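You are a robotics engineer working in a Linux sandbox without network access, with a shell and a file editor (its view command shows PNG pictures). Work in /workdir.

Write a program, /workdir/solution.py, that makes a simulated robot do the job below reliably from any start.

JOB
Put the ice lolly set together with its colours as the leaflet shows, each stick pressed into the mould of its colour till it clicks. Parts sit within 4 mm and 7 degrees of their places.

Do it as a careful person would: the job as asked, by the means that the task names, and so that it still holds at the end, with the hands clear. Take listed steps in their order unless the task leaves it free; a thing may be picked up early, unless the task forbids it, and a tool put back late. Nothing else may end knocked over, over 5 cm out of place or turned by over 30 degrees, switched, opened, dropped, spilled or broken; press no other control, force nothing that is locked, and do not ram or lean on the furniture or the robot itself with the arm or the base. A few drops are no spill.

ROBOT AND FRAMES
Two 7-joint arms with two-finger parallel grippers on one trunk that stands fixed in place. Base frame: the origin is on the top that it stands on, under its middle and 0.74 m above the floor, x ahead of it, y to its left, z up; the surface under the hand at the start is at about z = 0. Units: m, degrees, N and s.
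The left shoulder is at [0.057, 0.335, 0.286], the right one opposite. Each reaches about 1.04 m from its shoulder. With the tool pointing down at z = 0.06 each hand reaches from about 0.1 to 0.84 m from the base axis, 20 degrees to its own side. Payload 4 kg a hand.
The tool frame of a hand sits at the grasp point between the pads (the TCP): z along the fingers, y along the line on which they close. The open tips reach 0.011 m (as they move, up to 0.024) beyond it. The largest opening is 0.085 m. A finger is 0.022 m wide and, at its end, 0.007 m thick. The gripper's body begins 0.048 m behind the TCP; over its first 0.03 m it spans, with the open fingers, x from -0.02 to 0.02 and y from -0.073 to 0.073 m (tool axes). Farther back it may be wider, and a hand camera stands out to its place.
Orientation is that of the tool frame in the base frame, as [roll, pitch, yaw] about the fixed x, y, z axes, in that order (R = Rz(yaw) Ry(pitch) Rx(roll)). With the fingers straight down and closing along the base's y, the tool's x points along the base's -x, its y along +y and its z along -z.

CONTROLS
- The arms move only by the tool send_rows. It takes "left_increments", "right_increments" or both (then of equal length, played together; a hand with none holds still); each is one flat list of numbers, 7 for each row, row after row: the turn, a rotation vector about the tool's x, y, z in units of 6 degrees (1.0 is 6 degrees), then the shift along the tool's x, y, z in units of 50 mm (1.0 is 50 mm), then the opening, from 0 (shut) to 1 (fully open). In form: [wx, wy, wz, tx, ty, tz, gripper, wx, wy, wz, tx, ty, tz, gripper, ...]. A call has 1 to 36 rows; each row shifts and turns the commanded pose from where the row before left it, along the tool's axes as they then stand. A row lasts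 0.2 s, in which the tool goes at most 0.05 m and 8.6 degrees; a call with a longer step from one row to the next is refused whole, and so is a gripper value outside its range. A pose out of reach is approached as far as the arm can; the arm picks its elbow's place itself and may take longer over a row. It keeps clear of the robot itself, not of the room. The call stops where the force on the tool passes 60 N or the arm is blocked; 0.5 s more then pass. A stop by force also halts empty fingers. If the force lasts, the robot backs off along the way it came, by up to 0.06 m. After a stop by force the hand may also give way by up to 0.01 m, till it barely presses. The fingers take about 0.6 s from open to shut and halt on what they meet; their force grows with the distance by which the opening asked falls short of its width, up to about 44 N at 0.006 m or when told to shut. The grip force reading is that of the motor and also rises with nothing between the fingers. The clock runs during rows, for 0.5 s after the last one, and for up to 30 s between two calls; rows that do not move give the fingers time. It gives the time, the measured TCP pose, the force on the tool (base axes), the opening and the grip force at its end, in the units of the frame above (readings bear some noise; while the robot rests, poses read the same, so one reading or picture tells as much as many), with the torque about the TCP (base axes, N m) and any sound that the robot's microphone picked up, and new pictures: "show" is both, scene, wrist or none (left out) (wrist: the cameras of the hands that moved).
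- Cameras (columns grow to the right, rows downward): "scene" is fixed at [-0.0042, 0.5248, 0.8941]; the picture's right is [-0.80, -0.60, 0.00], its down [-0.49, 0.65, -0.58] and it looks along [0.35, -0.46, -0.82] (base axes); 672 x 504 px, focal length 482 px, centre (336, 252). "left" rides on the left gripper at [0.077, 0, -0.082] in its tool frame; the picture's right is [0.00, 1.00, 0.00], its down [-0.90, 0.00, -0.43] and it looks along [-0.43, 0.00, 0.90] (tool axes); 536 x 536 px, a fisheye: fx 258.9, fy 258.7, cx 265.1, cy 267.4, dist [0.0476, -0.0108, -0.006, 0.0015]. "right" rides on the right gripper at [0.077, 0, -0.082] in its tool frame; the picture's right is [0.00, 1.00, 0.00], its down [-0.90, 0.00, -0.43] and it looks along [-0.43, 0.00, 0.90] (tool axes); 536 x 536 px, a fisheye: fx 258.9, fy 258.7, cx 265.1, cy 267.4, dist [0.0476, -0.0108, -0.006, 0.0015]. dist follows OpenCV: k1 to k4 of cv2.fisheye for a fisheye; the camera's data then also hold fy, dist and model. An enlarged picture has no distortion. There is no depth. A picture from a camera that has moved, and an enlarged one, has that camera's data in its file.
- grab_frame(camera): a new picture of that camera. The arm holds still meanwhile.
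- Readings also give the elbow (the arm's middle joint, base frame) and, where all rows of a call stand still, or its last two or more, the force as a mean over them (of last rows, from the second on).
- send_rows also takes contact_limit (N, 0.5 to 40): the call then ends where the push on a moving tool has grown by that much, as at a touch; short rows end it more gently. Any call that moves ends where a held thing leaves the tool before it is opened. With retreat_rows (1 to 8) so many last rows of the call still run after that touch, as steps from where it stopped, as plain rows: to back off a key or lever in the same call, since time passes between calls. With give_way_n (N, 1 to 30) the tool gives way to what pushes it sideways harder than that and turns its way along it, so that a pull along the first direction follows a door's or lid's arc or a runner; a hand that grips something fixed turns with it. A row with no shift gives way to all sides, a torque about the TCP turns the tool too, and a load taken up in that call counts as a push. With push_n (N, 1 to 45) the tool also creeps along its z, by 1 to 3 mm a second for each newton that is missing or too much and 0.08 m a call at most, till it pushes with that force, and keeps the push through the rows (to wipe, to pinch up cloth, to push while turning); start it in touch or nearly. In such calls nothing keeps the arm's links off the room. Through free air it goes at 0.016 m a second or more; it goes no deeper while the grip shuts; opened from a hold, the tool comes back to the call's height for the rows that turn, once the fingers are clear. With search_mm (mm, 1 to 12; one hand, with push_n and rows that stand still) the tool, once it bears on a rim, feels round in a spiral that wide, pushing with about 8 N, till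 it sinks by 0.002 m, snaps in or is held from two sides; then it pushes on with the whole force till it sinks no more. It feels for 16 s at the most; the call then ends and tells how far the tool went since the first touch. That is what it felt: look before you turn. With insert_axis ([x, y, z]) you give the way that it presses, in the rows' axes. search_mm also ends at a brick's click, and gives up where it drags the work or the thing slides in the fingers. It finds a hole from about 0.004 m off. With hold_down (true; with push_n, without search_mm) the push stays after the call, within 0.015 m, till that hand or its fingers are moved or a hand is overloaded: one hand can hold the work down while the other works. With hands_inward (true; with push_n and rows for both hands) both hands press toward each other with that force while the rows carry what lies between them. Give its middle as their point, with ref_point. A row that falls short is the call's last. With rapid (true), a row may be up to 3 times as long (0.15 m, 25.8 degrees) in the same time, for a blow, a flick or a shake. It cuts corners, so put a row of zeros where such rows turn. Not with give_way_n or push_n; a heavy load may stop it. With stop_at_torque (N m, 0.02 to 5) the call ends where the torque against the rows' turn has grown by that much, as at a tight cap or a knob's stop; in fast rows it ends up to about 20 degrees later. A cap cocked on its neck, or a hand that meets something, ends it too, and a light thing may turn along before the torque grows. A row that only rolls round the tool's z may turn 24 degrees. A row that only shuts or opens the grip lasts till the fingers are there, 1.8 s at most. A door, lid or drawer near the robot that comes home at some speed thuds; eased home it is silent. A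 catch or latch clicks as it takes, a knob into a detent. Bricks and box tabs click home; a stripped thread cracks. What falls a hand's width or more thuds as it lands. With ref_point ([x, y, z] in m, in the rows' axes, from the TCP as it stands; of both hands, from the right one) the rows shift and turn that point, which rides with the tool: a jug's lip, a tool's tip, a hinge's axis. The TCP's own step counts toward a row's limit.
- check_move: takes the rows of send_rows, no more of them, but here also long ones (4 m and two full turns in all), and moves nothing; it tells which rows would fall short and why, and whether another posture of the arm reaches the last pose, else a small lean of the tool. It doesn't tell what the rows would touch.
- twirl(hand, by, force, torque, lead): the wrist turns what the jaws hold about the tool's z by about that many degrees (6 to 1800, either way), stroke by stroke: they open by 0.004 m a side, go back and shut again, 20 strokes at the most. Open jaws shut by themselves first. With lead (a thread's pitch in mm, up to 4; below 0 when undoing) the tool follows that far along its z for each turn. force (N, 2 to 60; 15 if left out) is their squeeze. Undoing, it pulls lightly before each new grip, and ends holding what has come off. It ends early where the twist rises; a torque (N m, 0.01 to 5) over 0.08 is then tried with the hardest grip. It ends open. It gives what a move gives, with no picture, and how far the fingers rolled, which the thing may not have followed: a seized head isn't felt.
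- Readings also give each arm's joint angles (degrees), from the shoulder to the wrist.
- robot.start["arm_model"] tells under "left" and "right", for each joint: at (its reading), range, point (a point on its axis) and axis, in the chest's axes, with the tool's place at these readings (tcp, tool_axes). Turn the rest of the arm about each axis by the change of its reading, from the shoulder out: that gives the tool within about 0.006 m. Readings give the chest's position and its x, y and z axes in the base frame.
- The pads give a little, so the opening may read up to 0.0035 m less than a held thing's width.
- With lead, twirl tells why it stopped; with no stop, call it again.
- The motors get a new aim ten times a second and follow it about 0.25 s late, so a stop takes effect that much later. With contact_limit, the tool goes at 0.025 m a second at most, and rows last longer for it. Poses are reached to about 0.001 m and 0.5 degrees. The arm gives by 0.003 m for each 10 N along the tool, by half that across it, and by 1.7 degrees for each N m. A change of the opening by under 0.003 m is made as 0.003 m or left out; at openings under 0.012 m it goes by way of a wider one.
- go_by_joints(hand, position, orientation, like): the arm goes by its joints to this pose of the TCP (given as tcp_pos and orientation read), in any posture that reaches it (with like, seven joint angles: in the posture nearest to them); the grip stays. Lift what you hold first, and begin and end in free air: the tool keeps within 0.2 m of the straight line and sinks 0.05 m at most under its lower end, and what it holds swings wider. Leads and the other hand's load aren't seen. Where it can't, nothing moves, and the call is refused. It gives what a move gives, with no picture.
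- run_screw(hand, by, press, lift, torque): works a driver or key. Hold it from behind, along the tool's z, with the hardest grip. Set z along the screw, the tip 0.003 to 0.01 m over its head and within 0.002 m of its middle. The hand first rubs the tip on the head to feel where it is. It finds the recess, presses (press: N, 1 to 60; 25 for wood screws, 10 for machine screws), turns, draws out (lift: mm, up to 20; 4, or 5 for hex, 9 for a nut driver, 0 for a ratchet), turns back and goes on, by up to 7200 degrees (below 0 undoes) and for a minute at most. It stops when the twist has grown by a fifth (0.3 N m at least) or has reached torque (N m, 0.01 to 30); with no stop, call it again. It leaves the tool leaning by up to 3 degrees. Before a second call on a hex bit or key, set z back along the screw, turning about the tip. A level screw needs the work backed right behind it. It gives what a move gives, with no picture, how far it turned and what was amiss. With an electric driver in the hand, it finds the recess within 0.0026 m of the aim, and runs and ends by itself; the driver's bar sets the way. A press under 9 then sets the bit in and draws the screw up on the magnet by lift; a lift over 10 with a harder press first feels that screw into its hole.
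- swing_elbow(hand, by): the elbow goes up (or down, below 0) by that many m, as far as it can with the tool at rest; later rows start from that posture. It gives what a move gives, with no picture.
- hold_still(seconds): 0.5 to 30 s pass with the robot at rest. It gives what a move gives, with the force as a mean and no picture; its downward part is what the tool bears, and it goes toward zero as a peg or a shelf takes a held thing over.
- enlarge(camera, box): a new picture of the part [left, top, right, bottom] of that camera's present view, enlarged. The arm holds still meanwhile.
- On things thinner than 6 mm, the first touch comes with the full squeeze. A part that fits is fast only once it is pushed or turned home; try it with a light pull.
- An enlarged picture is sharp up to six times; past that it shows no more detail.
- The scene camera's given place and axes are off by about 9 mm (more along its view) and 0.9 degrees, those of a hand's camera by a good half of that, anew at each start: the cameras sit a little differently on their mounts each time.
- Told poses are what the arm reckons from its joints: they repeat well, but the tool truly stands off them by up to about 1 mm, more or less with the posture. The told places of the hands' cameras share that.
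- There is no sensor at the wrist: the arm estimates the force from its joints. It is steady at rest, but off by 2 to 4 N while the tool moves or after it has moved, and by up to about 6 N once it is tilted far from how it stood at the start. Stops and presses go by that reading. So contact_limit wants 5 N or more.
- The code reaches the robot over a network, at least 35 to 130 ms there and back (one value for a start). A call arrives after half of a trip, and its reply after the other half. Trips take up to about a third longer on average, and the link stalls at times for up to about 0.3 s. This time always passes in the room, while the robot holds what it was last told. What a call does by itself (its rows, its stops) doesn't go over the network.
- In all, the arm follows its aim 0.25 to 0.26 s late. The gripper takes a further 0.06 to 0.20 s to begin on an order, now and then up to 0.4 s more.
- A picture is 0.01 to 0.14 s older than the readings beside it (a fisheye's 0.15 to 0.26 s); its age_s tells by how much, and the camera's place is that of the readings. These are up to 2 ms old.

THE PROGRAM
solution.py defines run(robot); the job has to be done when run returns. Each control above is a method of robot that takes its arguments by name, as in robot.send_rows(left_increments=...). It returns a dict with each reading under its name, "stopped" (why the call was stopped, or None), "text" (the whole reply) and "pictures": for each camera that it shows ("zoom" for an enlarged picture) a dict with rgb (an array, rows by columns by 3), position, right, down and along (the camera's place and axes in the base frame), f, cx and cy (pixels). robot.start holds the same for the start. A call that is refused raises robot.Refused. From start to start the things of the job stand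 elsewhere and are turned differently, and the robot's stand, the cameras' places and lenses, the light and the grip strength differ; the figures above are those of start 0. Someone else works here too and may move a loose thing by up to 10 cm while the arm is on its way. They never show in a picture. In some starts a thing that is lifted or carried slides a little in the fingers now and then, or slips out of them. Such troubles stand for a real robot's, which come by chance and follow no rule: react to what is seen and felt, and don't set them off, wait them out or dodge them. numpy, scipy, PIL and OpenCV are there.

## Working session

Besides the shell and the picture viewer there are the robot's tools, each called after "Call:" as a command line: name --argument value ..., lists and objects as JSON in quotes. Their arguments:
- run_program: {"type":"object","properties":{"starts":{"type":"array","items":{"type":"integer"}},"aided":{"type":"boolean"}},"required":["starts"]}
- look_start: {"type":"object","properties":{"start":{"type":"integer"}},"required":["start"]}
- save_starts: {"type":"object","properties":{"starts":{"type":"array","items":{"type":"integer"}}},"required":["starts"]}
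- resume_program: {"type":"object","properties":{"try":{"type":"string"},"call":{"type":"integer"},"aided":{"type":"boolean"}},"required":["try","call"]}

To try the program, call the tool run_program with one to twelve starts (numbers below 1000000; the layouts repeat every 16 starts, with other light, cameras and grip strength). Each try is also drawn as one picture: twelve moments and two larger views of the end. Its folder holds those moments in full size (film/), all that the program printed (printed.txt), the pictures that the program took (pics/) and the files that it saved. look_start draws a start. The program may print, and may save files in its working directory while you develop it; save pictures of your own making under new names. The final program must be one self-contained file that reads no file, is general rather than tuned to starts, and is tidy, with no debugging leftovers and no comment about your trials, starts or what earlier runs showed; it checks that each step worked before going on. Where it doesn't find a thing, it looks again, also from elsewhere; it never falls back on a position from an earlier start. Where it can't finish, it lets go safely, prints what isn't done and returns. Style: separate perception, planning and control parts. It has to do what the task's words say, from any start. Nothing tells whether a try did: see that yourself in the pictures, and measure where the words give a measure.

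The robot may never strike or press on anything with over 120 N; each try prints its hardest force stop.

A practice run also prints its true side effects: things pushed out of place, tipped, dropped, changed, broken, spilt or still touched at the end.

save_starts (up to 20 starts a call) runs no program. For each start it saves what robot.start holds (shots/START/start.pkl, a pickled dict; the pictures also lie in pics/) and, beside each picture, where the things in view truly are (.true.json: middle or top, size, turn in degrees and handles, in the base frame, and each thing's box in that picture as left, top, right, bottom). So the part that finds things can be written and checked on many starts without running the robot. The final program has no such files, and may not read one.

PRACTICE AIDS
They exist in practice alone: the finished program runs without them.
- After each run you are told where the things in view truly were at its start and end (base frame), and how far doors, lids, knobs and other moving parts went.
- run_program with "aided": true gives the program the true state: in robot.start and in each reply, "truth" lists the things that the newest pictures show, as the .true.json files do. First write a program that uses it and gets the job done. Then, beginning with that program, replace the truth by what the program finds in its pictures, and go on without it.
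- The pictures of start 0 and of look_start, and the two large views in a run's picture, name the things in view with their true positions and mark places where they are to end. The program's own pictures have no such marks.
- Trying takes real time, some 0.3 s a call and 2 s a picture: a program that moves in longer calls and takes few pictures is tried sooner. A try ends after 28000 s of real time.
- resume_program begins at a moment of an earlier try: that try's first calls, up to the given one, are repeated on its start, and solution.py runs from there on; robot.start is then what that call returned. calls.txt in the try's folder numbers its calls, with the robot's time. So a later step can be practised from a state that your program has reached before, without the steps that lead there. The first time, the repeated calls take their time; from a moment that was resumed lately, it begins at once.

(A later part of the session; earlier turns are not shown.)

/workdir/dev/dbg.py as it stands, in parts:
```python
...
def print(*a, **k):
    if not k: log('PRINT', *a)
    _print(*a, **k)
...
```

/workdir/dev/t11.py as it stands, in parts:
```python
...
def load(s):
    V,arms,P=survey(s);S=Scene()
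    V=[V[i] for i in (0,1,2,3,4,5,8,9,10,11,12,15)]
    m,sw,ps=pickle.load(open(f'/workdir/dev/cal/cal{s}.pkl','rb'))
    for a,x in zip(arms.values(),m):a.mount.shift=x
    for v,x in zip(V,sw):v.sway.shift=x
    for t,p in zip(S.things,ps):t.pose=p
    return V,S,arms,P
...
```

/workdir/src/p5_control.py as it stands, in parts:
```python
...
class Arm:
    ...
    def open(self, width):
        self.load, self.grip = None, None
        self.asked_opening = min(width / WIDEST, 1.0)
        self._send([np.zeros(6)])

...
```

```bash
cd /workdir && cat src/p3_perception.py
```

```text
# ======================================================================================
# Perception
# ======================================================================================

COLOURS = ('red', 'orange', 'yellow', 'green', 'blue', 'purple')
LABELS = ('table', 'dull', 'dark', 'grey', 'shade', 'white', 'wood') + COLOURS
DARK = LABELS.index('dark')
TABLE_RGB = np.array([85.0, 115.0, 108.0])
# For each label: its hues and its least strength, once the picture is balanced on the table top.
HUES = {'dull': (150, 230, .04), 'table': (150, 230, .07), 'wood': (38, 85, .09), 'red': (-15, 38, .15),
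        'orange': (38, 63, .30), 'yellow': (68, 115, .19), 'green': (115, 166, .16),
        'blue': (222, 280, .15), 'purple': (280, 345, .10)}
# What else a surface of each colour may look like, in shade or in glare; faint likeness may cover half of it.
FAINT = 0.05
LOOKALIKES = {'white': {'shade': .5, 'grey': .5}, 'grey': {'white': FAINT, 'shade': FAINT, 'dull': .4},
              'wood': {'orange': .6, 'yellow': .3}, 'red': {'orange': .1},
              'orange': {'red': .3, 'wood': .2, 'yellow': .1}, 'yellow': {'orange': .2, 'wood': .3},
              'paper': {'white': 1.0, 'shade': .5, 'grey': .5, **dict.fromkeys(COLOURS, .3)}}
# The grey of the ends is a little cool, whereas white plastic in the shade looks a little warm.
WARMEST_GREY = 0.007
OTHER_THING = -0.4
FISHEYE_FOCUS = 260.0
TABLE_MIDDLE, TABLE_RADIUS = np.array([.4, 0, 0]), 0.8
# The heights on which a part may have come to rest: table, draining hole, board, rack, block or moulds.
IN_BLOCK_LEVEL = 0.006
ANY_LEVELS = (0.0, IN_BLOCK_LEVEL, .016, .03, .056, .08)


def balance(image):
    """The gains for red, green and blue that give the table top its usual colour."""
    hue, saturation, value = cv2.split(cv2.cvtColor(image / 255, cv2.COLOR_RGB2HSV))
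    table = (hue > 130) & (hue < 205) & (saturation > .12) & (saturation < .55) & (value > .15)
    return np.float32(TABLE_RGB / np.median(image[table], axis=0) if table.sum() > 2000 else (1, 1, 1))


def chroma(image):
    """The brightness of each pixel, how red it is against green, and how yellow against blue."""
    red, green, blue = cv2.split(image)
    total = red + green + blue + 15
    return total, (red - green) / total, ((red + green) / 2 - blue) / total


def labelled(image):
    """The label of each pixel of a balanced picture."""
    total, a, b = chroma(image)
    hue, strength = np.degrees(np.arctan2(b, a)), np.hypot(a, b)
    labels = np.where(total > 480, LABELS.index('white'), LABELS.index('shade')).astype(np.uint8)
    labels[(b < WARMEST_GREY) & (total < 540)] = LABELS.index('grey')
    for name, (first, last, least) in HUES.items():
        labels[((hue - first) % 360 < last - first) & (strength > least)] = LABELS.index(name)
    labels[(total < 75) | (total < 130) & (labels <= LABELS.index('shade'))] = DARK
    return labels


def likeness(colour):
    """How much each label speaks for a colour, from -1 to 1."""
    known = {'table': -1.0, 'dull': -1.0, 'dark': 0.0, **LOOKALIKES.get(colour, {}), colour: 1.0}
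    return np.array([known.get(label, OTHER_THING) for label in LABELS], np.float32)


class Slack:
    """How far a camera truly is from its told place, in its own axes."""

    def __init__(self, metres, degrees):
        self.spread = np.repeat([metres, math.radians(degrees)], 3)
        self.shift = np.zeros(6)


class View:
    """One picture, with its camera and with the robot's own parts that may be in the way."""

    def __init__(self, picture, mount, blockers, gains=None):
        self.told = framed(picture['position'], picture['along'], np.array(picture['down']))
        self.focus = np.array([picture['f'], picture.get('fy', picture['f'])])
        self.centre = np.array([picture['cx'], picture['cy']]) - 0.5
        self.distortion = picture.get('dist')
        self.mount, self.sway, self.blockers = mount, Slack(.001, .15), blockers
        self.image = cv2.GaussianBlur(picture['rgb'].astype(np.float32), (0, 0), 0.7)
        self.gains = balance(self.image) if gains is None else gains
        self.labels = labelled(self.image * self.gains)
        self.grain = math.sqrt(max(self.focus[0] / FISHEYE_FOCUS, 1.0))
        self.enlarged_for = None

    @property
    def pose(self):
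        return self.told @ twist(self.mount.shift + self.sway.shift)

    def pixels(self, points):
        local = apply(inverse(self.pose), points)
        off_axis = np.maximum(length(local[..., :2]), 1e-9)
        angle = np.minimum(np.arctan2(off_axis, local[..., 2]), 1.5)
        if self.distortion is None:
            radius = np.tan(angle)
        else:
            radius = angle * np.polyval([*self.distortion[::-1], 1.0], angle ** 2)
        return local[..., :2] * (radius / off_axis)[..., None] * self.focus + self.centre

    def framing(self, pixels, border=0):
        return ((pixels > border) & (pixels < np.array(self.labels.shape[::-1]) - 1 - border)).all(-1)

    def square_round(self, points):
        """The left, top, right and bottom of a square of the picture that shows the points."""
        pixels, size = self.pixels(points), len(self.labels)
        half = np.clip(np.ptp(pixels, axis=0).max() / 2 + 12, 55, size / 2)
        middle = np.clip((pixels.min(0) + pixels.max(0)) / 2, half, size - half)
        return [int(side) for side in (*middle - half, *middle + half)]

    def labels_at(self, points):
        pixels = self.pixels(points)
        inside = self.framing(pixels)
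        columns, rows = np.rint(pixels * inside[:, None]).astype(int).T
        return np.where(inside, self.labels[rows, columns], DARK)

    def hidden(self, points, others):
        """Which points lie behind or in the other boxes, or behind or close by the robot."""
        boxes = self.blockers + others
        eye = self.pose[:3, 3]
        start = boxes.local(eye)
        ends = boxes.local(points)
        rays = ends - start + 1e-12
        middle, half = -start / rays, boxes.halves / np.abs(rays)
        enter, leave = (middle - half).max(-1), (middle + half).min(-1)
        short = 1 - .006 / length(points - eye)[:, None]
        behind = (enter > 0) & (enter < leave) & (enter < short)
        margins = np.where(np.arange(len(boxes.halves)) < len(self.blockers.halves), .0015, -.0015)
        return (behind | ((np.abs(ends) - boxes.halves).max(-1) < margins)).any(1)


def evidence(views, colour, points):
    """How much the views agree that there is that colour at the points, from -1 to 1."""
    votes, weights = 0.0, 1e-9
    for view in views:
        labels = view.labels_at(points)
        weight = np.where(labels == DARK, .15, 1.0) / length(points - view.pose[:3, 3]) ** 2
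        votes, weights = votes + weight * likeness(colour)[labels], weights + weight
    return votes / weights


@functools.cache
def probes(kind, number):
    """Points in a part and points beside it, relative to its core, for one of its attitudes."""
    pose = kind.attitudes[number]
    solid, random = kind.solid.placed(pose), np.random.default_rng(0)
    faces = solid.halves.prod(1) / solid.halves.min(1)
    chosen = random.choice(len(faces), 300, p=faces / faces.sum())
    local = random.uniform(-1, 1, (300, 3)) * np.maximum(solid.halves[chosen] - .002, 0)
    inner = np.einsum('nij,nj->ni', solid.poses[chosen, :3, :3], local) + solid.poses[chosen, :3, 3]
    ways = np.column_stack([unit(random.normal(size=(3000, 2))), np.zeros(3000)])
    outer = np.tile(inner, (10, 1)) + ways * random.uniform(1, 5, (3000, 1)) * kind.cell
    plumb = outer[:, None] * [1, 1, 0] + np.linspace(0, inner[:, 2].max(), 30)[:, None] * UP
    gaps = solid.distances(plumb).min((1, 2))
    outer = outer[(gaps > kind.cell) & (gaps < 3 * kind.cell)]
    core = apply(pose, kind.core)
    return inner[:90] - core, outer[:90] - core


class Volume:
    """Evidence for a colour on a grid of cells, worked out only where it is asked for."""

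    def __init__(self, views, colour, cell, centre, radius, taken):
        self.views, self.colour, self.cell, self.taken = views, colour, cell, taken
        self.half = int(radius / cell) + 2
        self.shape = (2 * self.half + 1, 2 * self.half + 1, int(min(80 * cell, .45) / cell))
        self.strides = np.array([self.shape[1] * self.shape[2], self.shape[2], 1])
        self.corner = np.array([centre[0] - self.half * cell, centre[1] - self.half * cell, -cell])
        self.values = np.full(math.prod(self.shape), np.nan, np.float32)

    def steps(self, offsets):
        return np.rint(offsets / self.cell).astype(int) @ self.strides

    def points(self, cells):
        return self.corner + np.stack(np.unravel_index(cells, self.shape), axis=-1) * self.cell

    def __getitem__(self, cells):
        new = np.unique(cells[np.isnan(self.values[cells])])
        if len(new):
            points = self.points(new)
            values = evidence(self.views, self.colour, points)
            likely = np.flatnonzero(values > 0)
            for chunk in np.array_split(likely, len(likely) // 5000 + 1):
                gaps = self.taken.distances(points[chunk]).min(1, initial=1.0)
                values[chunk[gaps < .8 * self.cell]] = OTHER_THING
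            self.values[new] = values
        return self.values[cells]


def guesses(views, thing, centre, radius, taken, attitudes, levels):
    """Poses within a radius at which the thing's colour fills its shape, best first."""
    kind = thing.kind
    volume = Volume(views, thing.colour, kind.cell, centre, radius + kind.radius + 6 * kind.cell, taken)
    span = np.arange(-radius, radius, kind.cell)
    floor = np.stack(np.meshgrid(span + centre[0], span + centre[1], [0.0]), axis=-1).reshape(-1, 3)
    floor = floor[length(floor[:, :2] - centre[:2]) < radius]
    found = []
    for (number, rest), level in itertools.product(enumerate(attitudes), levels):
        core = apply(rest, kind.core)
        anchors = volume.steps(floor + (core[2] + level) * UP - volume.corner)
        anchors = anchors[volume[anchors] > .15]
        beside = volume[anchors[:, None] + volume.steps(ring(1, 1, .5, 0) * 2 * kind.radius)].mean(1)
        chosen = np.argsort(beside - volume[anchors])[:1500]
        anchors, beside = anchors[chosen], beside[chosen]
        if not len(anchors):
            continue
        period = 180 if kind is not LEAFLET and abs(rest[2, 2]) > .99 else 360
        yaws = np.arange(0, period, min(12.0, math.degrees(1.2 * kind.cell / kind.radius)))
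        inside, around = (volume[anchors[:, None] + np.array(
            [volume.steps(apply(turned('z', yaw), points)) for yaw in yaws])[:, None]].mean(-1)
            for points in probes(kind, number))
        scores, places = inside - .7 * around - .5 * beside, volume.points(anchors)
        for _ in range(3):
            at_yaw, at_place = np.unravel_index(scores.argmax(), scores.shape)
            pose = moved(*places[at_place, :2], level) @ turned('z', yaws[at_yaw]) @ moved(*-core[:2]) @ rest
            found.append((scores[at_yaw, at_place] - .2 * (number > 0 and kind is not STICK), pose))
            scores[np.ix_(np.abs(wrapped((yaws - yaws[at_yaw]) * 360 / period)) < 35 * 360 / period,
                          length(places - places[at_place]) < kind.radius)] = -2
    found.sort(key=lambda guess: -guess[0])
    return [pose for score, pose in found if score > max(.45, found[0][0] - .5)]


def outline(view, kind, pose, spacing):
    """Points along the edges that a part shows in a view, the edges' directions, and which are creases."""
    eye, normal = view.pose[:3, 3], pose[:3, 2]
    facing = inverse(framed(eye, apply(pose, kind.points.mean(0)) - eye, view.pose[:3, 1]))

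    def flat(points):
        local = apply(facing, points)
        return local[:, :2] / np.maximum(local[:, 2:], .01)

    def along(loop):
        edges = np.roll(loop, -1, axis=0) - loop
        shown = np.radians(angle_between(loop - eye, loop + edges - eye)) * view.focus[0]
        marks = np.arange(spacing / 2, shown.sum(), spacing)
        edge = np.searchsorted(np.cumsum(shown), marks)
        share = 1 - (np.cumsum(shown)[edge] - marks) / shown[edge]
        return np.hstack([loop[edge] + share[:, None] * edges[edge], unit(edges[edge])])

    def left_of_eye(found):
        return (np.cross(normal, found[:, 3:]) * unit(eye - found[:, :3])).sum(1)

    hulls = [apply(pose, hull) for hull in kind.hulls]
    loops = [hull[cv2.convexHull(flat(hull).astype(np.float32), returnPoints=False)[:, 0]]
             for hull in hulls]
    samples = []
    for loop in loops:
        found = along(loop)
        for other in (flat(other) for other in loops if other is not loop):
            inward = unit(np.roll(other, -1, axis=0) - other)[:, ::-1] * [-1, 1]
            depth = flat(found[:, :3]) @ inward.T - (other * inward).sum(1)
            found = found[depth.min(1) < -1.0 / view.focus[0]]
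        samples.append(found)
    for rim in (apply(pose, rim) for rim in kind.rims):
        if angle_between(eye - rim.mean(0), normal) < 60:
            found = along(rim)
            found[left_of_eye(found) > 0, :3] -= kind.rim_depth * normal
            samples.append(found)
    borders = sum(map(len, samples))
    for crease in (apply(pose, crease) for crease in kind.creases):
        if view.grain > 1.2 and angle_between(eye - crease.mean(0), normal) < 70:
            found = along(crease)
            found = found[left_of_eye(found) < -.1]
            samples.append(found[~view.hidden(found[:, :3], kind.solid.placed(pose))])
    samples = np.vstack(samples)
    return samples[:, :3], samples[:, 3:], np.arange(len(samples)) >= borders


def edge_offsets(view, colour, pixels, normals, creases, reach):
    """How far along each normal the likeliest edge of a colour lies; NaN where there is none."""
    steps = np.arange(-reach - 2, reach + 2.1, .5)
    grid = (pixels[:, None] + normals[:, None] * steps[:, None]).astype(np.float32)
    shades = cv2.remap(view.image, grid, None, cv2.INTER_CUBIC)
    own = cv2.remap(likeness(colour)[view.labels], grid, None, cv2.INTER_LINEAR)
    slope = length(shades[:, 2:] - shades[:, :-2])
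    before, here, after = slope[:, 2:-4], slope[:, 3:-3], slope[:, 4:-2]
    inside, outside = own[:, :-8], own[:, 8:]
    if colour in COLOURS and view.grain > 1.2:
        # A glossy flank mirrors what is behind it and keeps only a tinge of its own colour.
        _, a, b = chroma(shades * view.gains)
        hue = math.radians(np.mean(HUES[colour][:2]))
        tinge = a * math.cos(hue) + b * math.sin(hue)
        pale = np.hypot(a, b)[:, :-8] < .2
        inside = np.where(pale, np.maximum(inside, np.minimum((tinge[:, :-8] - tinge[:, 8:]) / .04 - 1, .6)), inside)
    merit = np.sqrt(here) * (1.1 + inside) * np.where(creases[:, None], 1.1 + outside, 1 + np.clip(inside - outside, 0, 2))
    merit *= (here >= before) & (here >= after) & (here > 3 + 1.5 * minimum_filter1d(slope, 11)[:, 3:-3])
    merit *= np.exp(-.5 * (steps[4:-4] / (.7 * reach)) ** 2)
< truncated lines 287-377 >
...elf.spread[2] > SEATED[2])


def adjust(fits, reaches=(10, 6, 4, 3, 2), slacks=()):
    """Moves the fits, and the given slacks of the cameras with them, until the edges match."""
    free = [*fits, *slacks]
    spread = np.concatenate([item.spread for item in free])
    for reach in reaches:
        offsets, rows = [], []
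        for fit in fits:
            matches = [fit.match(view, reach) for view in fit.views]
            fit.misses, fit.leverage, _ = map(np.concatenate, zip(*matches))
            offsets.append(fit.misses)
            for view, (_, by_thing, by_camera) in zip(fit.views, matches):
                parts = {fit: by_thing, view.mount: by_camera, view.sway: by_camera}
                rows.append(np.hstack([parts.get(item, np.zeros((len(by_thing), len(item.shift)))) for item in free]))
        offsets, rows = np.concatenate(offsets), np.vstack(rows) * spread
        offsets, rows = offsets[~np.isnan(offsets)], rows[~np.isnan(offsets)]
        so_far = np.concatenate([item.shift for item in free]) / spread
        step, noise = np.zeros(len(spread)), max(1.0, reach / 2)
        for scale in (1.5, 1, .7, .5, .5):
            weighted = rows.T / (noise ** 2 + ((offsets - rows @ step) / scale) ** 2)
            step = np.linalg.solve(weighted @ rows + np.eye(len(step)), weighted @ offsets - so_far)
        for item, shift in zip(free, np.split((so_far + step) * spread, np.cumsum([len(item.shift) for item in free]))):
            item.shift = shift


class Scene:
    """The things on the table, each where it was last seen."""

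    FAIR, GOOD, SURE = 0.35, 0.5, 0.65

    def __init__(self):
        self.leaflet = Thing(LEAFLET, 'paper', 'leaflet')
        self.block = Thing(BLOCK, 'wood', 'draining block')
        self.base, self.rack = Thing(BASE, 'white', 'base'), Thing(RACK, 'white', 'rack')
        self.ends = [Thing(END, 'grey', f'{which} end') for which in ('first', 'second')]
        self.moulds = {colour: Thing(MOULD, colour) for colour in COLOURS}
        self.sticks = {colour: Thing(STICK, colour) for colour in COLOURS}
        self.parts = [self.base, self.rack, *self.moulds.values(), *self.sticks.values(), *self.ends]
        self.things = [self.leaflet, self.block, *self.parts]
        self.landmarks = [self.leaflet, self.block, self.rack, self.base]
        self.table = None

    @property
    def anchor(self):
        """The part by which the half-built stand is best seen."""
        return self.rack if self.rack.seated else self.base

    def riders(self, thing, pose):
        """The parts that go along if a thing comes to a pose, each with its own new pose."""
        if not (thing.seated and thing is self.anchor):
            return {}
        base = nearest_twin(levelled(pose), self.base.pose)
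        return {part: base @ part.seat for part in self.parts if part.seated}

    def others(self, thing, small_too=True):
        """The boxes of all things that stay behind if one is moved."""
        riders = self.riders(thing, np.eye(4))
        return boxes_of(other for other in self.things if other is not thing and other not in riders
                        and not other.lost and (small_too or not other.kind.small))

    def note(self, thing, pose):
        """Notes where a thing is, which cannot be lower than on the table; a tilted rack is not seated."""
        pose = moved(z=max(0, -apply(pose, thing.kind.points)[:, 2].min() - .0005)) @ pose
        if thing is self.rack and angle_between(pose[:3, 2], UP) > 8:
            thing.seated = False
        for part, place in (self.riders(thing, pose) or {thing: pose}).items():
            part.pose, part.lost = place, False

    def fitted(self, thing, pose, views, spread=RESTING, reaches=(10, 6, 4, 3, 2), pivot=None):
        carried = [part.kind.boxes.placed(place) for part, place in self.riders(thing, pose).items() if part is not thing]
        fit = Fit(thing, pose, views, sum(carried, self.others(thing)), spread, pivot)
        adjust([fit], reaches)
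        return fit

    def refit(self, thing, views):
        """The best match for a thing close to where it was last seen."""
        rest = thing.pose if thing.seated else thing.kind.at_rest(thing.pose)
        fits = [self.fitted(thing, rest, views, RESTING, (14, 10, 6, 4, 3, 2))] if rest is not None else []
        if not thing.seated and not any(fit.quality > .75 for fit in fits):
            fits.append(self.fitted(thing, thing.pose, views, LOOSE / 3, (14, 10, 6, 4, 3, 2)))
        return max(fits, key=Fit.merit)

    def follow_stand(self, views):
        """Notes where the stand is, if the views show it plainly near its last place; says whether they do."""
        fit = self.refit(self.anchor, views)
        plain = fit.quality > self.GOOD and fit.firmness > self.FAIR
        if plain:
            self.note(self.anchor, fit.pose)
        return plain

    def mouth(self, colour, views, least):
        """The x and y of a seated mould's opening, if the views show it well enough; else None."""
        fit = self.fitted(self.moulds[colour], self.moulds[colour].pose, views, SEATED)
        return tuple(apply(fit.pose, MOULD_HEIGHT * UP)[:2]) if fit.quality > least else None

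    def held_fit(self, thing, tool, views, spread):
        """The best match for a part between the fingers, where it may have swung, rocked or slid."""
        unchanged = best = self.fitted(thing, thing.pose, views, spread, (5, 4, 3, 2, 2), tool)
        for changes in (SMALL_SLIPS, LARGE_SLIPS):
            poses = [tool @ turned('y', swing) @ turned('x', rock) @ moved(z=slide) @ inverse(tool) @ thing.pose
                     for swing, rock, slide in changes]
            best = max([best, *(self.fitted(thing, pose, views, spread, (14, 10, 7, 5, 4, 3, 2), tool) for pose in poses)],
                       key=lambda fit: fit.quality + fit.firmness + .1 * (fit is unchanged))
            if best.quality > self.GOOD and best.firmness > self.GOOD:
                break
        return best

    def plausible(self, fit):
        """Whether a fitted thing is over the table, and sunk neither into it nor into anything as large."""
        kind, poses = fit.thing.kind, fit.pose[None]
        if self.table and length((self.table.points - apply(fit.pose, kind.core))[:, :2]).min() > .1:
            return False
        gap = kind.solid.clearance(poses, self.others(fit.thing, kind.small))[0]
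        return min(kind.solid.lowest(poses)[0], gap) > -1.7 * kind.cell

    def empty_seats(self, kind):
        """The poses in which a part of a kind could have fallen into the rack or its moulds."""
        return [self.base.pose @ part.seat for part in self.parts
                if part.kind is kind and self.rack.seated and not part.seated]

    def best_fit(self, thing, views, centre=TABLE_MIDDLE, radius=TABLE_RADIUS, anywhere=False):
        """The best match for a thing within a radius, lying flat or else leaning; or None."""
        kind = thing.kind
        fallen = anywhere and kind.pinches
        levels = ((thing.seat[2, 3],) if thing.seated else ANY_LEVELS if fallen
                  else (0.0, IN_BLOCK_LEVEL) if kind is STICK else (0.0,))
        reaches = (6, 4, 3, 2) if kind.small else (20, 14, 10, 6, 4, 3)
        poses = guesses(views, thing, centre, radius, STAND + self.others(thing, kind.small),
                        kind.attitudes if fallen else kind.rests, levels)
        fits = []
        for pose in poses[:8 + 12 * anywhere] + self.empty_seats(kind):
            fits.append(self.fitted(thing, pose, views, RESTING, (10, *reaches)))
            if (kind.small or fallen) and .2 < fits[-1].quality < .8:
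                fits.append(self.fitted(thing, fits[-1].pose, views, LOOSE, (10, 8, *reaches)))
            fits = list(filter(self.plausible, fits))
            if any(fit.quality > .8 for fit in fits):
                break
        best = max(fits, key=Fit.merit, default=None)
        if best and kind.small and best.quality < self.SURE:
            fit = self.fitted(thing, best.pose @ kind.flip, views, LOOSE, (10, 8, *reaches))
            best = max(filter(self.plausible, (best, fit)), key=Fit.merit)
        for along, across, turn in SHAKES if best and not kind.small else ():
            if best.quality < self.SURE:
                pose = best.pose @ moved(along * kind.radius, across * kind.radius) @ turned('z', turn)
                fit = self.fitted(thing, pose, views, RESTING, (30, 20, *reaches))
                best = max(filter(self.plausible, (best, fit)), key=Fit.merit)
        return best

    def find(self, thing, views, least, **where):
        """Searches for a thing and notes where it is; says whether it was found."""
        fit = self.best_fit(thing, views, **where)
        if fit and fit.quality > least:
            self.note(thing, fit.pose)
        return bool(fit and fit.quality > least)

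    def absent(self, things, view):
        """Those of the things that the view should show plainly, but doesn't."""
        near = [thing for thing in things if thing.pose is not None and length(thing.core - view.pose[:3, 3]) < .35]
        fits = [self.fitted(thing, thing.pose, [view], RESTING, (8, 5, 3, 2)) for thing in near]
        return [fit.thing for fit in fits if len(fit.misses) > 40 and fit.shown > .5 and fit.quality < .25]

    def calibrate(self, views):
        """Works out how the cameras sit on the hands, from the large things seen from all sides."""
        fits = [Fit(thing, levelled(thing.pose), views, self.others(thing))
                for thing in self.landmarks if thing.pose is not None]
        adjust(fits[-3:], (14, 10, 6, 4, 3, 2), [*{view.mount for view in views}, *(view.sway for view in views)])
        for fit in fits[:-3]:
            adjust([fit])
        for fit in fits:
            fit.thing.pose, fit.thing.lost = (fit.pose, False) if fit.quality > self.SURE else (None, True)

    def find_landmarks(self, views):
        """Finds the large things, each of which helps to set the cameras right for the next."""
        for thing in self.landmarks * 3:
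            if thing.lost and self.find(thing, views, .25):
                self.calibrate(views)

    def colour_order(self, views):
        """The colours of the six places as the leaflet shows them; None if they are not clear."""
        patches = apply(self.leaflet.pose, KEY_PATCHES[:, None] + np.outer([-.007, 0, .007], X_AXIS)).reshape(-1, 3)
        views = [view for view in views if not view.hidden(patches, self.others(self.leaflet)).any()
                 and (view.pose[:3, 3] - patches[0]) @ (self.leaflet.pose @ LEAFLET_LEAN)[:3, 1] < -.1]
        if not views:
            return None
        votes = np.array([evidence(views, colour, patches).reshape(6, -1).mean(1) for colour in COLOURS])
        order = [COLOURS[best] for best in votes.argmax(0)]
        return order if len(set(order)) == len(COLOURS) and votes.max(0).min() > .3 else None

    def assign_seats(self, order):
        """Gives each part its seat, with the leaflet's back row away from the reader; returns them in order."""
        if not -135 < wrapped(heading(self.base.pose) - heading(self.leaflet.pose)) < 45:
            self.base.pose = self.base.pose @ HALF_TURN
        self.base.seated = True
        self.ends.sort(key=lambda end: apply(inverse(self.base.pose), end.core)[0])
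        for end, x in zip(self.ends, (-END_X, END_X)):
            end.seat = moved(x, 0, FLOOR_Z)
        self.rack.seat = moved(z=RACK_Z)
        for colour, (y, x) in zip(order, itertools.product((MOULD_Y, -MOULD_Y), (-MOULD_X, 0, MOULD_X))):
            self.moulds[colour].seat = moved(x, y, FLOOR_Z)
            self.sticks[colour].seat = moved(x, y, FLOOR_Z + MOULD_HEIGHT)
        middles_first = [order[place] for place in (1, 0, 2, 4, 3, 5)]
        return [*self.ends, self.rack, *map(self.moulds.get, middles_first), *map(self.sticks.get, middles_first)]

    def lying_on_stand(self):
        """The loose parts that lie where the stand is to rise."""
        room = box((-.131, .131), (-.064, .064), (0, .15))
        return [part for part in self.parts if not part.seated and not part.lost
                and room.clearance(self.base.pose[None], part.boxes())[0] < -.003]

    def in_seat(self, part, views):
        """Whether the views show a part in its seat; None if they don't show enough of that place."""
        seat = self.base.pose @ part.seat
        tight, loose = (self.fitted(part, seat, views, spread) for spread in (SEATED, LOOSE / 3))
        sunk = loose.shift[2] < -.004 and tight.quality > self.GOOD
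        fit = tight if sunk else max(tight, loose, key=Fit.merit)
        offset = apply(fit.pose, part.kind.core) - apply(seat, part.kind.core)
        if fit.quality > self.GOOD:
            return bool(length(offset[:2]) < .007 and abs(offset[2]) < .004 and difference(fit.pose, seat)[1] < 7)
        return False if len(fit.misses) > 40 and fit.shown > .5 and fit.quality < .25 else None

    def seat(self, part):
        part.pose, part.seated, part.lost = self.base.pose @ part.seat, True, False
        part.has_been_seated = True

    def check_seats(self, parts, views):
        """Counts those of the seated parts as lost that the views show to be out of their seats."""
        for part in parts:
            if part.seated and self.in_seat(part, views) is False:
                part.seated, part.lost = False, True

    def check_stand(self, views):
        """Checks the seats from the top down; a part in its seat vouches for what is under it."""
        self.check_seats(self.sticks.values(), views)
        self.check_seats([self.moulds[colour] for colour in COLOURS if not self.sticks[colour].seated], views)
        self.check_seats([] if self.rack.seated else self.ends, views)


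Table = namedtuple('Table', 'points bare')


def table_grid(views, known=Boxes()):
    """Points on the table top, and which of them are bare but for the known things."""
    span = np.arange(-TABLE_RADIUS, TABLE_RADIUS, .02)
    points = TABLE_MIDDLE + np.stack(np.meshgrid(span, span, [0.0]), axis=-1).reshape(-1, 3)
    bare = evidence(views, 'table', points)
    inside = Delaunay(points[bare > .6, :2]).find_simplex(points[:, :2]) >= 0
    shaded = np.mean([view.hidden(points, known) for view in views], axis=0) - np.mean(
        [view.hidden(points, Boxes()) for view in views], axis=0)
    bare = (bare + 2 * shaded > .3) | (known.distances(points).min(1, initial=1.0) < .015)
    bare &= binary_erosion(inside.reshape(len(span), -1), iterations=3).ravel()
    return Table(points[inside], bare[inside])


def exposure(views, points, boxes):
    """How well each point has been seen: more for nearer and more frontal views."""
    total = np.zeros(len(points))
    for view in views:
        rays = points - view.pose[:3, 3]
        shown = (angle_between(rays, view.pose[:3, 2]) < 55) & ~view.hidden(points, boxes)
        total += shown * (.3 / length(rays)) ** 3
    return total
```

```bash
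cd /workdir && ls shots | head -40; python - <<'E'
import json,glob
for f in sorted(glob.glob('shots/2/*scene*.true.json')+glob.glob('shots/2/pics/*scene*.true.json')):
    d=json.load(open(f))
    for t in (d['things'] if isinstance(d,dict) else d): print({k:v for k,v in t.items() if k!='box'})
E
grep -n "leaflet" runs/0{18,19,20,23,24}_start*/log.txt | grep -i "best\|absent" | cut -c1-170
```

```text
0
1
10
11
12
13
14
15
2
3
4
5
6
7
8
9
{'name': 'lolly stand base', 'centre': [0.311, 0.02, 0.008], 'size': [0.262, 0.128, 0.015], 'yaw': -90.0, 'tilt': 0, 'foot_top_z': [0.0, 0.015]}
{'name': 'stand end', 'centre': [0.339, 0.327, 0.028], 'size': [0.016, 0.09, 0.056], 'yaw': 132.0, 'tilt': 0, 'foot_top_z': [0.0, 0.056]}
{'name': 'stand end', 'centre': [0.537, 0.043, 0.028], 'size': [0.016, 0.09, 0.056], 'yaw': 52.0, 'tilt': 0, 'foot_top_z': [0.0, 0.056]}
{'name': 'mould rack', 'centre': [0.254, -0.257, 0.014], 'size': [0.246, 0.112, 0.027], 'yaw': 18.0, 'tilt': 0, 'foot_top_z': [0.0, 0.027]}
{'name': 'red lolly mould', 'centre': [0.156, 0.092, 0.04], 'size': [0.046, 0.026, 0.08], 'yaw': 117.0, 'tilt': 0, 'foot_top_z': [0.0, 0.08]}
{'name': 'orange lolly mould', 'centre': [0.424, 0.367, 0.04], 'size': [0.046, 0.026, 0.08], 'yaw': -5.0, 'tilt': 0, 'foot_top_z': [0.0, 0.08]}
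{'name': 'yellow lolly mould', 'centre': [0.462, 0.091, 0.04], 'size': [0.046, 0.026, 0.08], 'yaw': 99.0, 'tilt': 0, 'foot_top_z': [0.0, 0.08]}
{'name': 'green lolly mould', 'centre': [0.556, 0.15, 0.04], 'size': [0.046, 0.026, 0.08], 'yaw': 142.0, 'tilt': 0, 'foot_top_z': [0.0, 0.08]}
{'name': 'blue lolly mould', 'centre': [0.59, -0.068, 0.04], 'size': [0.046, 0.026, 0.08], 'yaw': -89.0, 'tilt': 0, 'foot_top_z': [0.0, 0.08]}
{'name': 'purple lolly mould', 'centre': [0.453, 0.313, 0.04], 'size': [0.046, 0.026, 0.08], 'yaw': 81.0, 'tilt': 0, 'foot_top_z': [0.0, 0.08]}
{'name': 'red lolly stick', 'centre': [0.571, -0.278, 0.018], 'size': [0.05, 0.03, 0.092], 'yaw': 130.0, 'tilt': 106, 'foot_top_z': [-0.009, 0.045]}
{'name': 'orange lolly stick', 'centre': [0.593, -0.385, 0.018], 'size': [0.05, 0.03, 0.092], 'yaw': -41.0, 'tilt': 106, 'foot_top_z': [-0.009, 0.045]}
{'name': 'yellow lolly stick', 'centre': [0.58, -0.163, 0.018], 'size': [0.05, 0.03, 0.092], 'yaw': -166.0, 'tilt': 106, 'foot_top_z': [-0.009, 0.045]}
{'name': 'green lolly stick', 'centre': [0.437, -0.06, 0.018], 'size': [0.05, 0.03, 0.092], 'yaw': -139.0, 'tilt': 106, 'foot_top_z': [-0.009, 0.045]}
{'name': 'blue lolly stick', 'centre': [0.394, -0.407, 0.018], 'size': [0.05, 0.03, 0.092], 'yaw': 124.0, 'tilt': 106, 'foot_top_z': [-0.009, 0.045]}
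{'name': 'purple lolly stick', 'centre': [0.441, -0.255, 0.052], 'size': [0.05, 0.03, 0.092], 'yaw': -90.0, 'tilt': 0, 'foot_top_z': [0.006, 0.098]}
runs/018_start0/log.txt:1:   68    best leaflet v12 q0.45 f0.39 n1002 (644.6 29.3 1.3|0.1 -0.1 -88.3) shift [ 8.2 13.9  0.4 -0.1 -0.1 -1.5 -0.1] 1.9s
runs/018_start1/log.txt:1:   63    best leaflet v12 q0.63 f0.66 n920 (621.3 122.5 1.3|0.1 -0.1 -86.5) shift [16.9 11.8  0.3 -0.1 -0.1  0.3  0.3] 2.0s
runs/018_start10/log.txt:1:   66    best leaflet v12 q0.54 f0.56 n883 (635.4 196.6 1.0|-0.0 -0.0 -92.9) shift [15.1 35.6  0.1 -0.   0.  -6.1 -0.4] 2.0s
runs/018_start11/log.txt:1:   67    best leaflet v12 q0.56 f0.46 n1378 (586.9 3.7 0.7|-0.0 -0.0 -88.2) shift [14.6  4.3 -0.3 -0.   0.  -1.4 -0.4] 1.7s
runs/018_start14/log.txt:1:   62    best leaflet v12 q0.50 f0.50 n988 (628.1 82.1 1.3|0.0 0.1 -86.2) shift [  7.7 -28.6   0.4   0.   -0.   17.1  -0. ] 2.0s
runs/018_start2/log.txt:1:   66    best leaflet v12 q0.67 f0.64 n954 (649.9 -64.8 1.5|-0.0 0.0 -90.2) shift [13.6 15.2  0.5  0.   0.  -3.4  0.5] 2.3s
runs/018_start3/log.txt:1:   67    best leaflet v12 q0.39 f0.37 n1000 (645.5 49.6 1.0|0.0 0.1 -88.6) shift [ 9.2  2.1  0.   0.1 -0.  -1.8  0.5] 2.0s
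runs/018_start7/log.txt:1:   65    best leaflet v12 q0.41 f0.40 n860 (628.5 184.7 0.4|0.0 0.1 -88.6) shift [ 8.1 25.2 -0.6  0.1 -0.  -1.8 -0.8] 1.7s
runs/018_start8/log.txt:1:   74    best leaflet v12 q0.26 f0.16 n909 (645.9 -125.9 1.0|0.0 0.0 -88.9) shift [ 9.6  2.4  0.   0.  -0.   7.7  0.1] 2.1s
runs/018_start8/log.txt:9:   74    best leaflet v12 q0.26 f0.27 n653 (805.4 -185.7 1.0|-0.0 -0.0 9.0) shift [ 2.4  9.8  0.  -0.  -0.   5.7  0. ] 2.2s
runs/018_start9/log.txt:1:   64    best leaflet v12 q0.57 f0.51 n1193 (589.5 142.1 1.2|-0.0 -0.0 -91.5) shift [17.2 29.6  0.2 -0.   0.  -4.7 -0.7] 1.7s
runs/019_start12/log.txt:1:   63    best leaflet v12 q0.73 f0.64 n1264 (395.9 301.8 1.4|0.0 -0.1 -0.5) shift [-19.9  17.5   0.5   0.   -0.1  -3.8  -0. ] 2.5s
runs/019_start13/log.txt:1:   69    best leaflet v12 q0.65 f0.58 n1088 (624.2 64.3 -0.1|-0.2 -0.1 -90.2) shift [-19.7  -3.3  -0.1  -0.    0.  -10.    0.6] 4.6s
runs/019_start15/log.txt:1:   63    best leaflet v12 q0.61 f0.64 n1025 (625.6 71.7 1.3|-0.0 0.1 -90.3) shift [-0.1 -0.   0.1  0.1  0.   0.   0.7] 11.4s
runs/019_start24/log.txt:1:   74    best leaflet v12 q0.61 f0.50 n836 (647.7 -224.4 1.3|-0.0 -0.1 -88.4) shift [  1.5 -26.6   0.2  -0.1   0.   -0.2   0.2] 11.2s
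runs/019_start4/log.txt:1:   67    best leaflet v12 q0.57 f0.43 n1422 (357.5 276.6 3.0|-0.5 0.2 -1.4) shift [ 43.2  -1.2   0.4  -0.1   0.  -10.   -0. ] 13.2s
runs/019_start5/log.txt:1:   64    best leaflet v12 q0.58 f0.55 n890 (631.3 224.6 -1.7|-0.4 0.4 -89.9) shift [20.4 43.6 -0.   0.1 -0.  10.   0.3] 12.3s
runs/019_start6/log.txt:1:   64    best leaflet v12 q0.64 f0.59 n1413 (385.5 289.9 1.2|-0.4 0.5 3.8) shift [ 38.  -17.5  -0.   -0.    0.1  10.    0.2] 13.8s
runs/020_start32/log.txt:1:   63    best leaflet v12 q0.56 f0.51 n1017 (646.0 24.1 1.6|-0.4 0.3 -87.6) shift [ 23.3 -75.8   0.    0.    0.   10.    0.5] 8.9s
runs/020_start33/log.txt:1:   63    best leaflet v12 q0.68 f0.61 n893 (621.3 127.3 1.4|0.0 -0.1 -86.3) shift [ 0.9  0.7  0.4 -0.1 -0.   0.5  0.2] 1.4s
runs/020_start34/log.txt:1:   67    best leaflet v12 q0.48 f0.42 n941 (650.9 -61.2 2.2|0.0 0.1 -89.5) shift [-0.2 43.5  0.4  0.   0.  10.1  0.1] 9.4s
runs/020_start35/log.txt:1:   67    best leaflet v12 q0.57 f0.58 n933 (643.6 46.5 5.6|0.2 -0.4 -89.2) shift [-20.7  36.4   0.2   0.    0.  -10.    0.4] 9.5s
runs/020_start36/log.txt:1:   64    best leaflet v12 q0.56 f0.54 n1449 (360.7 280.3 2.2|-0.1 -0.1 -1.9) shift [-3.5  0.   0.5 -0.1 -0.  10.   0.6] 10.2s
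runs/020_start39/log.txt:1:   61    best leaflet v12 q0.69 f0.68 n727 (641.0 183.3 2.6|0.2 -0.6 -89.7) shift [ 0.2  3.4  0.5 -0.2 -0.   9.9 -1. ] 2.6s
runs/020_start41/log.txt:1:   64    best leaflet v12 q0.62 f0.54 n1165 (595.2 143.7 2.4|-0.4 -0.2 -90.9) shift [-19.3  37.    0.1  -0.    0.  -10.    0.8] 10.0s
runs/020_start43/log.txt:1:   64    best leaflet v12 q0.49 f0.50 n1337 (589.7 6.6 2.8|0.0 0.0 -86.9) shift [  2.6 -42.6   0.5  -0.   -0.  -10.3   0.4] 10.0s
runs/023_start34/log.txt:1:   67    best leaflet v12 q0.50 f0.44 n935 (650.0 -61.5 3.8|-0.0 0.3 -89.2) shift [-20.2  43.3   0.2   0.    0.   10.   -0. ] 10.0s
runs/023_start36/log.txt:1:   64    best leaflet v12 q0.54 f0.50 n1443 (360.2 279.6 3.0|-0.2 -0.1 -1.9) shift [  3.3  -0.1   0.4  -0.1  -0.1 -10.    0.4] 10.1s
runs/023_start37/log.txt:1:   63    best leaflet v12 q0.60 f0.63 n853 (632.4 215.2 1.3|-0.1 -0.5 -89.9) shift [  0.1  36.5  -0.   -0.    0.  -10.   -0.1] 8.3s
runs/023_start38/log.txt:1:   69    best leaflet v12 q0.69 f0.71 n1344 (381.8 290.7 0.8|-0.2 -0.1 3.8) shift [-19.5   6.4  -0.2  -0.2  -0.1   0.5   0.6] 1.8s
runs/023_start40/log.txt:1:   75    best leaflet v12 q0.54 f0.45 n847 (643.2 -216.1 -0.7|0.1 -0.4 -89.1) shift [  1.6 -76.8  -0.1  -0.1  -0.   10.   -0.3] 8.8s
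runs/023_start41/log.txt:1:   64    best leaflet v12 q0.64 f0.55 n1161 (595.1 143.6 2.8|-0.4 -0.1 -90.8) shift [-19.3  37.    0.1   0.    0.  -10.    0.8] 10.8s
runs/023_start42/log.txt:1:   64    best leaflet v12 q0.60 f0.54 n905 (638.6 199.1 2.4|0.1 -0.3 -93.3) shift [  0.   -3.4   0.4  -0.1  -0.  -10.1   0.2] 9.8s
runs/023_start43/log.txt:1:   64    best leaflet v12 q0.50 f0.52 n1336 (588.6 6.5 4.7|0.1 0.2 -87.0) shift [ 22.5 -41.9   0.3  -0.    0.  -10.2   0.3] 11.2s
runs/024_start34/log.txt:1:   67    best leaflet v12 q0.51 f0.45 n933 (649.4 -61.5 3.9|-0.0 0.4 -89.3) shift [-19.6 -37.    0.1   0.1   0.   10.1  -0.1] 9.7s
runs/024_start34/log.txt:408: 1211   ABSENT v225 ['leaflet']
runs/024_start34/log.txt:410: 1214   ABSENT v226 ['leaflet']
runs/024_start34/log.txt:448: 1490    best leaflet v251 q0.35 f0.38 n217 (843.3 56.7 0.9|-0.0 0.0 -9.7) shift [ -5.5 -18.1   0.    0.    0.   -9.6  -0. ] 2.7s
runs/024_start34/log.txt:450: 1499    best leaflet v253 q0.65 f0.45 n447 (860.2 -110.8 -1.2|0.0 0.0 -90.1) shift [ 20.5  36.7  -0.2  -0.   -0.  -10.    0.2] 5.2s
runs/024_start34/log.txt:452: 1511    best leaflet v255 q0.29 f0.19 n786 (928.6 99.9 0.7|0.0 -0.1 0.7) shift [-16.8  -0.1  -0.1   0.   -0.   10.    0. ] 7.4s
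runs/024_start34/log.txt:454: 1526    best leaflet v257 q0.53 f0.21 n1132 (860.4 -111.3 -0.5|-0.0 -0.1 -90.0) shift [ 20.4  36.7  -0.2   0.   -0.  -10.    0.4] 10.8s
runs/024_start34/log.txt:456: 1545    best leaflet v259 q0.45 f0.16 n1507 (868.6 -110.6 -4.7|0.3 0.1 -90.2) shift [  0.5  35.1  -0.4   0.   -0.  -10.    0.3] 13.6s
runs/024_start34/log.txt:458: 1568    best leaflet v261 q0.44 f0.16 n1668 (868.4 -110.5 -4.0|0.2 0.1 -90.2) shift [ 20.5 -10.5  -0.6   0.   -0.   10.    0.2] 15.5s
runs/024_start34/log.txt:460: 1593    best leaflet v263 q0.51 f0.61 n450 (674.1 424.6 0.3|0.3 0.2 -89.8) shift [ 17.6  40.7   0.    0.    0.  -11.    0.4] 12.3s
runs/024_start34/log.txt:462: 1614    best leaflet v265 q0.71 f0.69 n772 (670.2 428.0 4.0|-0.2 0.0 -90.4) shift [-0.3  0.6  1.3  0.   0.  -0.1  0.7] 2.4s
runs/024_start38/log.txt:1:   69    best leaflet v12 q0.72 f0.74 n1346 (382.0 290.6 0.8|-0.1 -0.1 3.8) shift [-3.3  6.4 -0.2 -0.1 -0.1  0.5  0.6] 1.7s
runs/024_start39/log.txt:1:   61    best leaflet v12 q0.66 f0.61 n729 (641.5 183.2 2.0|0.1 -0.4 -89.5) shift [-0.4  0.3  0.6 -0.2 -0.1 -0.2 -0.9] 1.9s
runs/024_start41/log.txt:1:   64    best leaflet v12 q0.62 f0.53 n1161 (595.1 143.6 2.7|-0.4 -0.2 -90.9) shift [  0.7  36.7   0.    0.    0.  -10.    0.8] 10.7s
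runs/024_start44/log.txt:1:   68    best leaflet v12 q0.67 f0.57 n1281 (394.7 305.8 -0.8|1.3 0.3 0.0) shift [-36.6   0.6  -0.1   0.    0.  -10.1   1. ] 4.8s
runs/024_start45/log.txt:1:   65    best leaflet v12 q0.37 f0.31 n1088 (616.1 69.0 0.7|0.2 0.1 -90.1) shift [-19.9  43.6  -0.1   0.   -0.   10.    0.5] 9.8s
runs/024_start46/log.txt:1:   68    best leaflet v12 q0.54 f0.51 n1036 (626.9 85.5 0.4|-0.1 0.0 -85.6) shift [ 23.9 -41.6  -0.2  -0.    0.  -10.   -0.1] 9.4s
runs/024_start47/log.txt:1:   68    best leaflet v12 q0.57 f0.54 n1093 (626.4 64.6 0.3|-0.1 0.1 -89.9) shift [ 0.2  0.1 -0.3  0.1  0.1  0.   0.2] 9.6s
```

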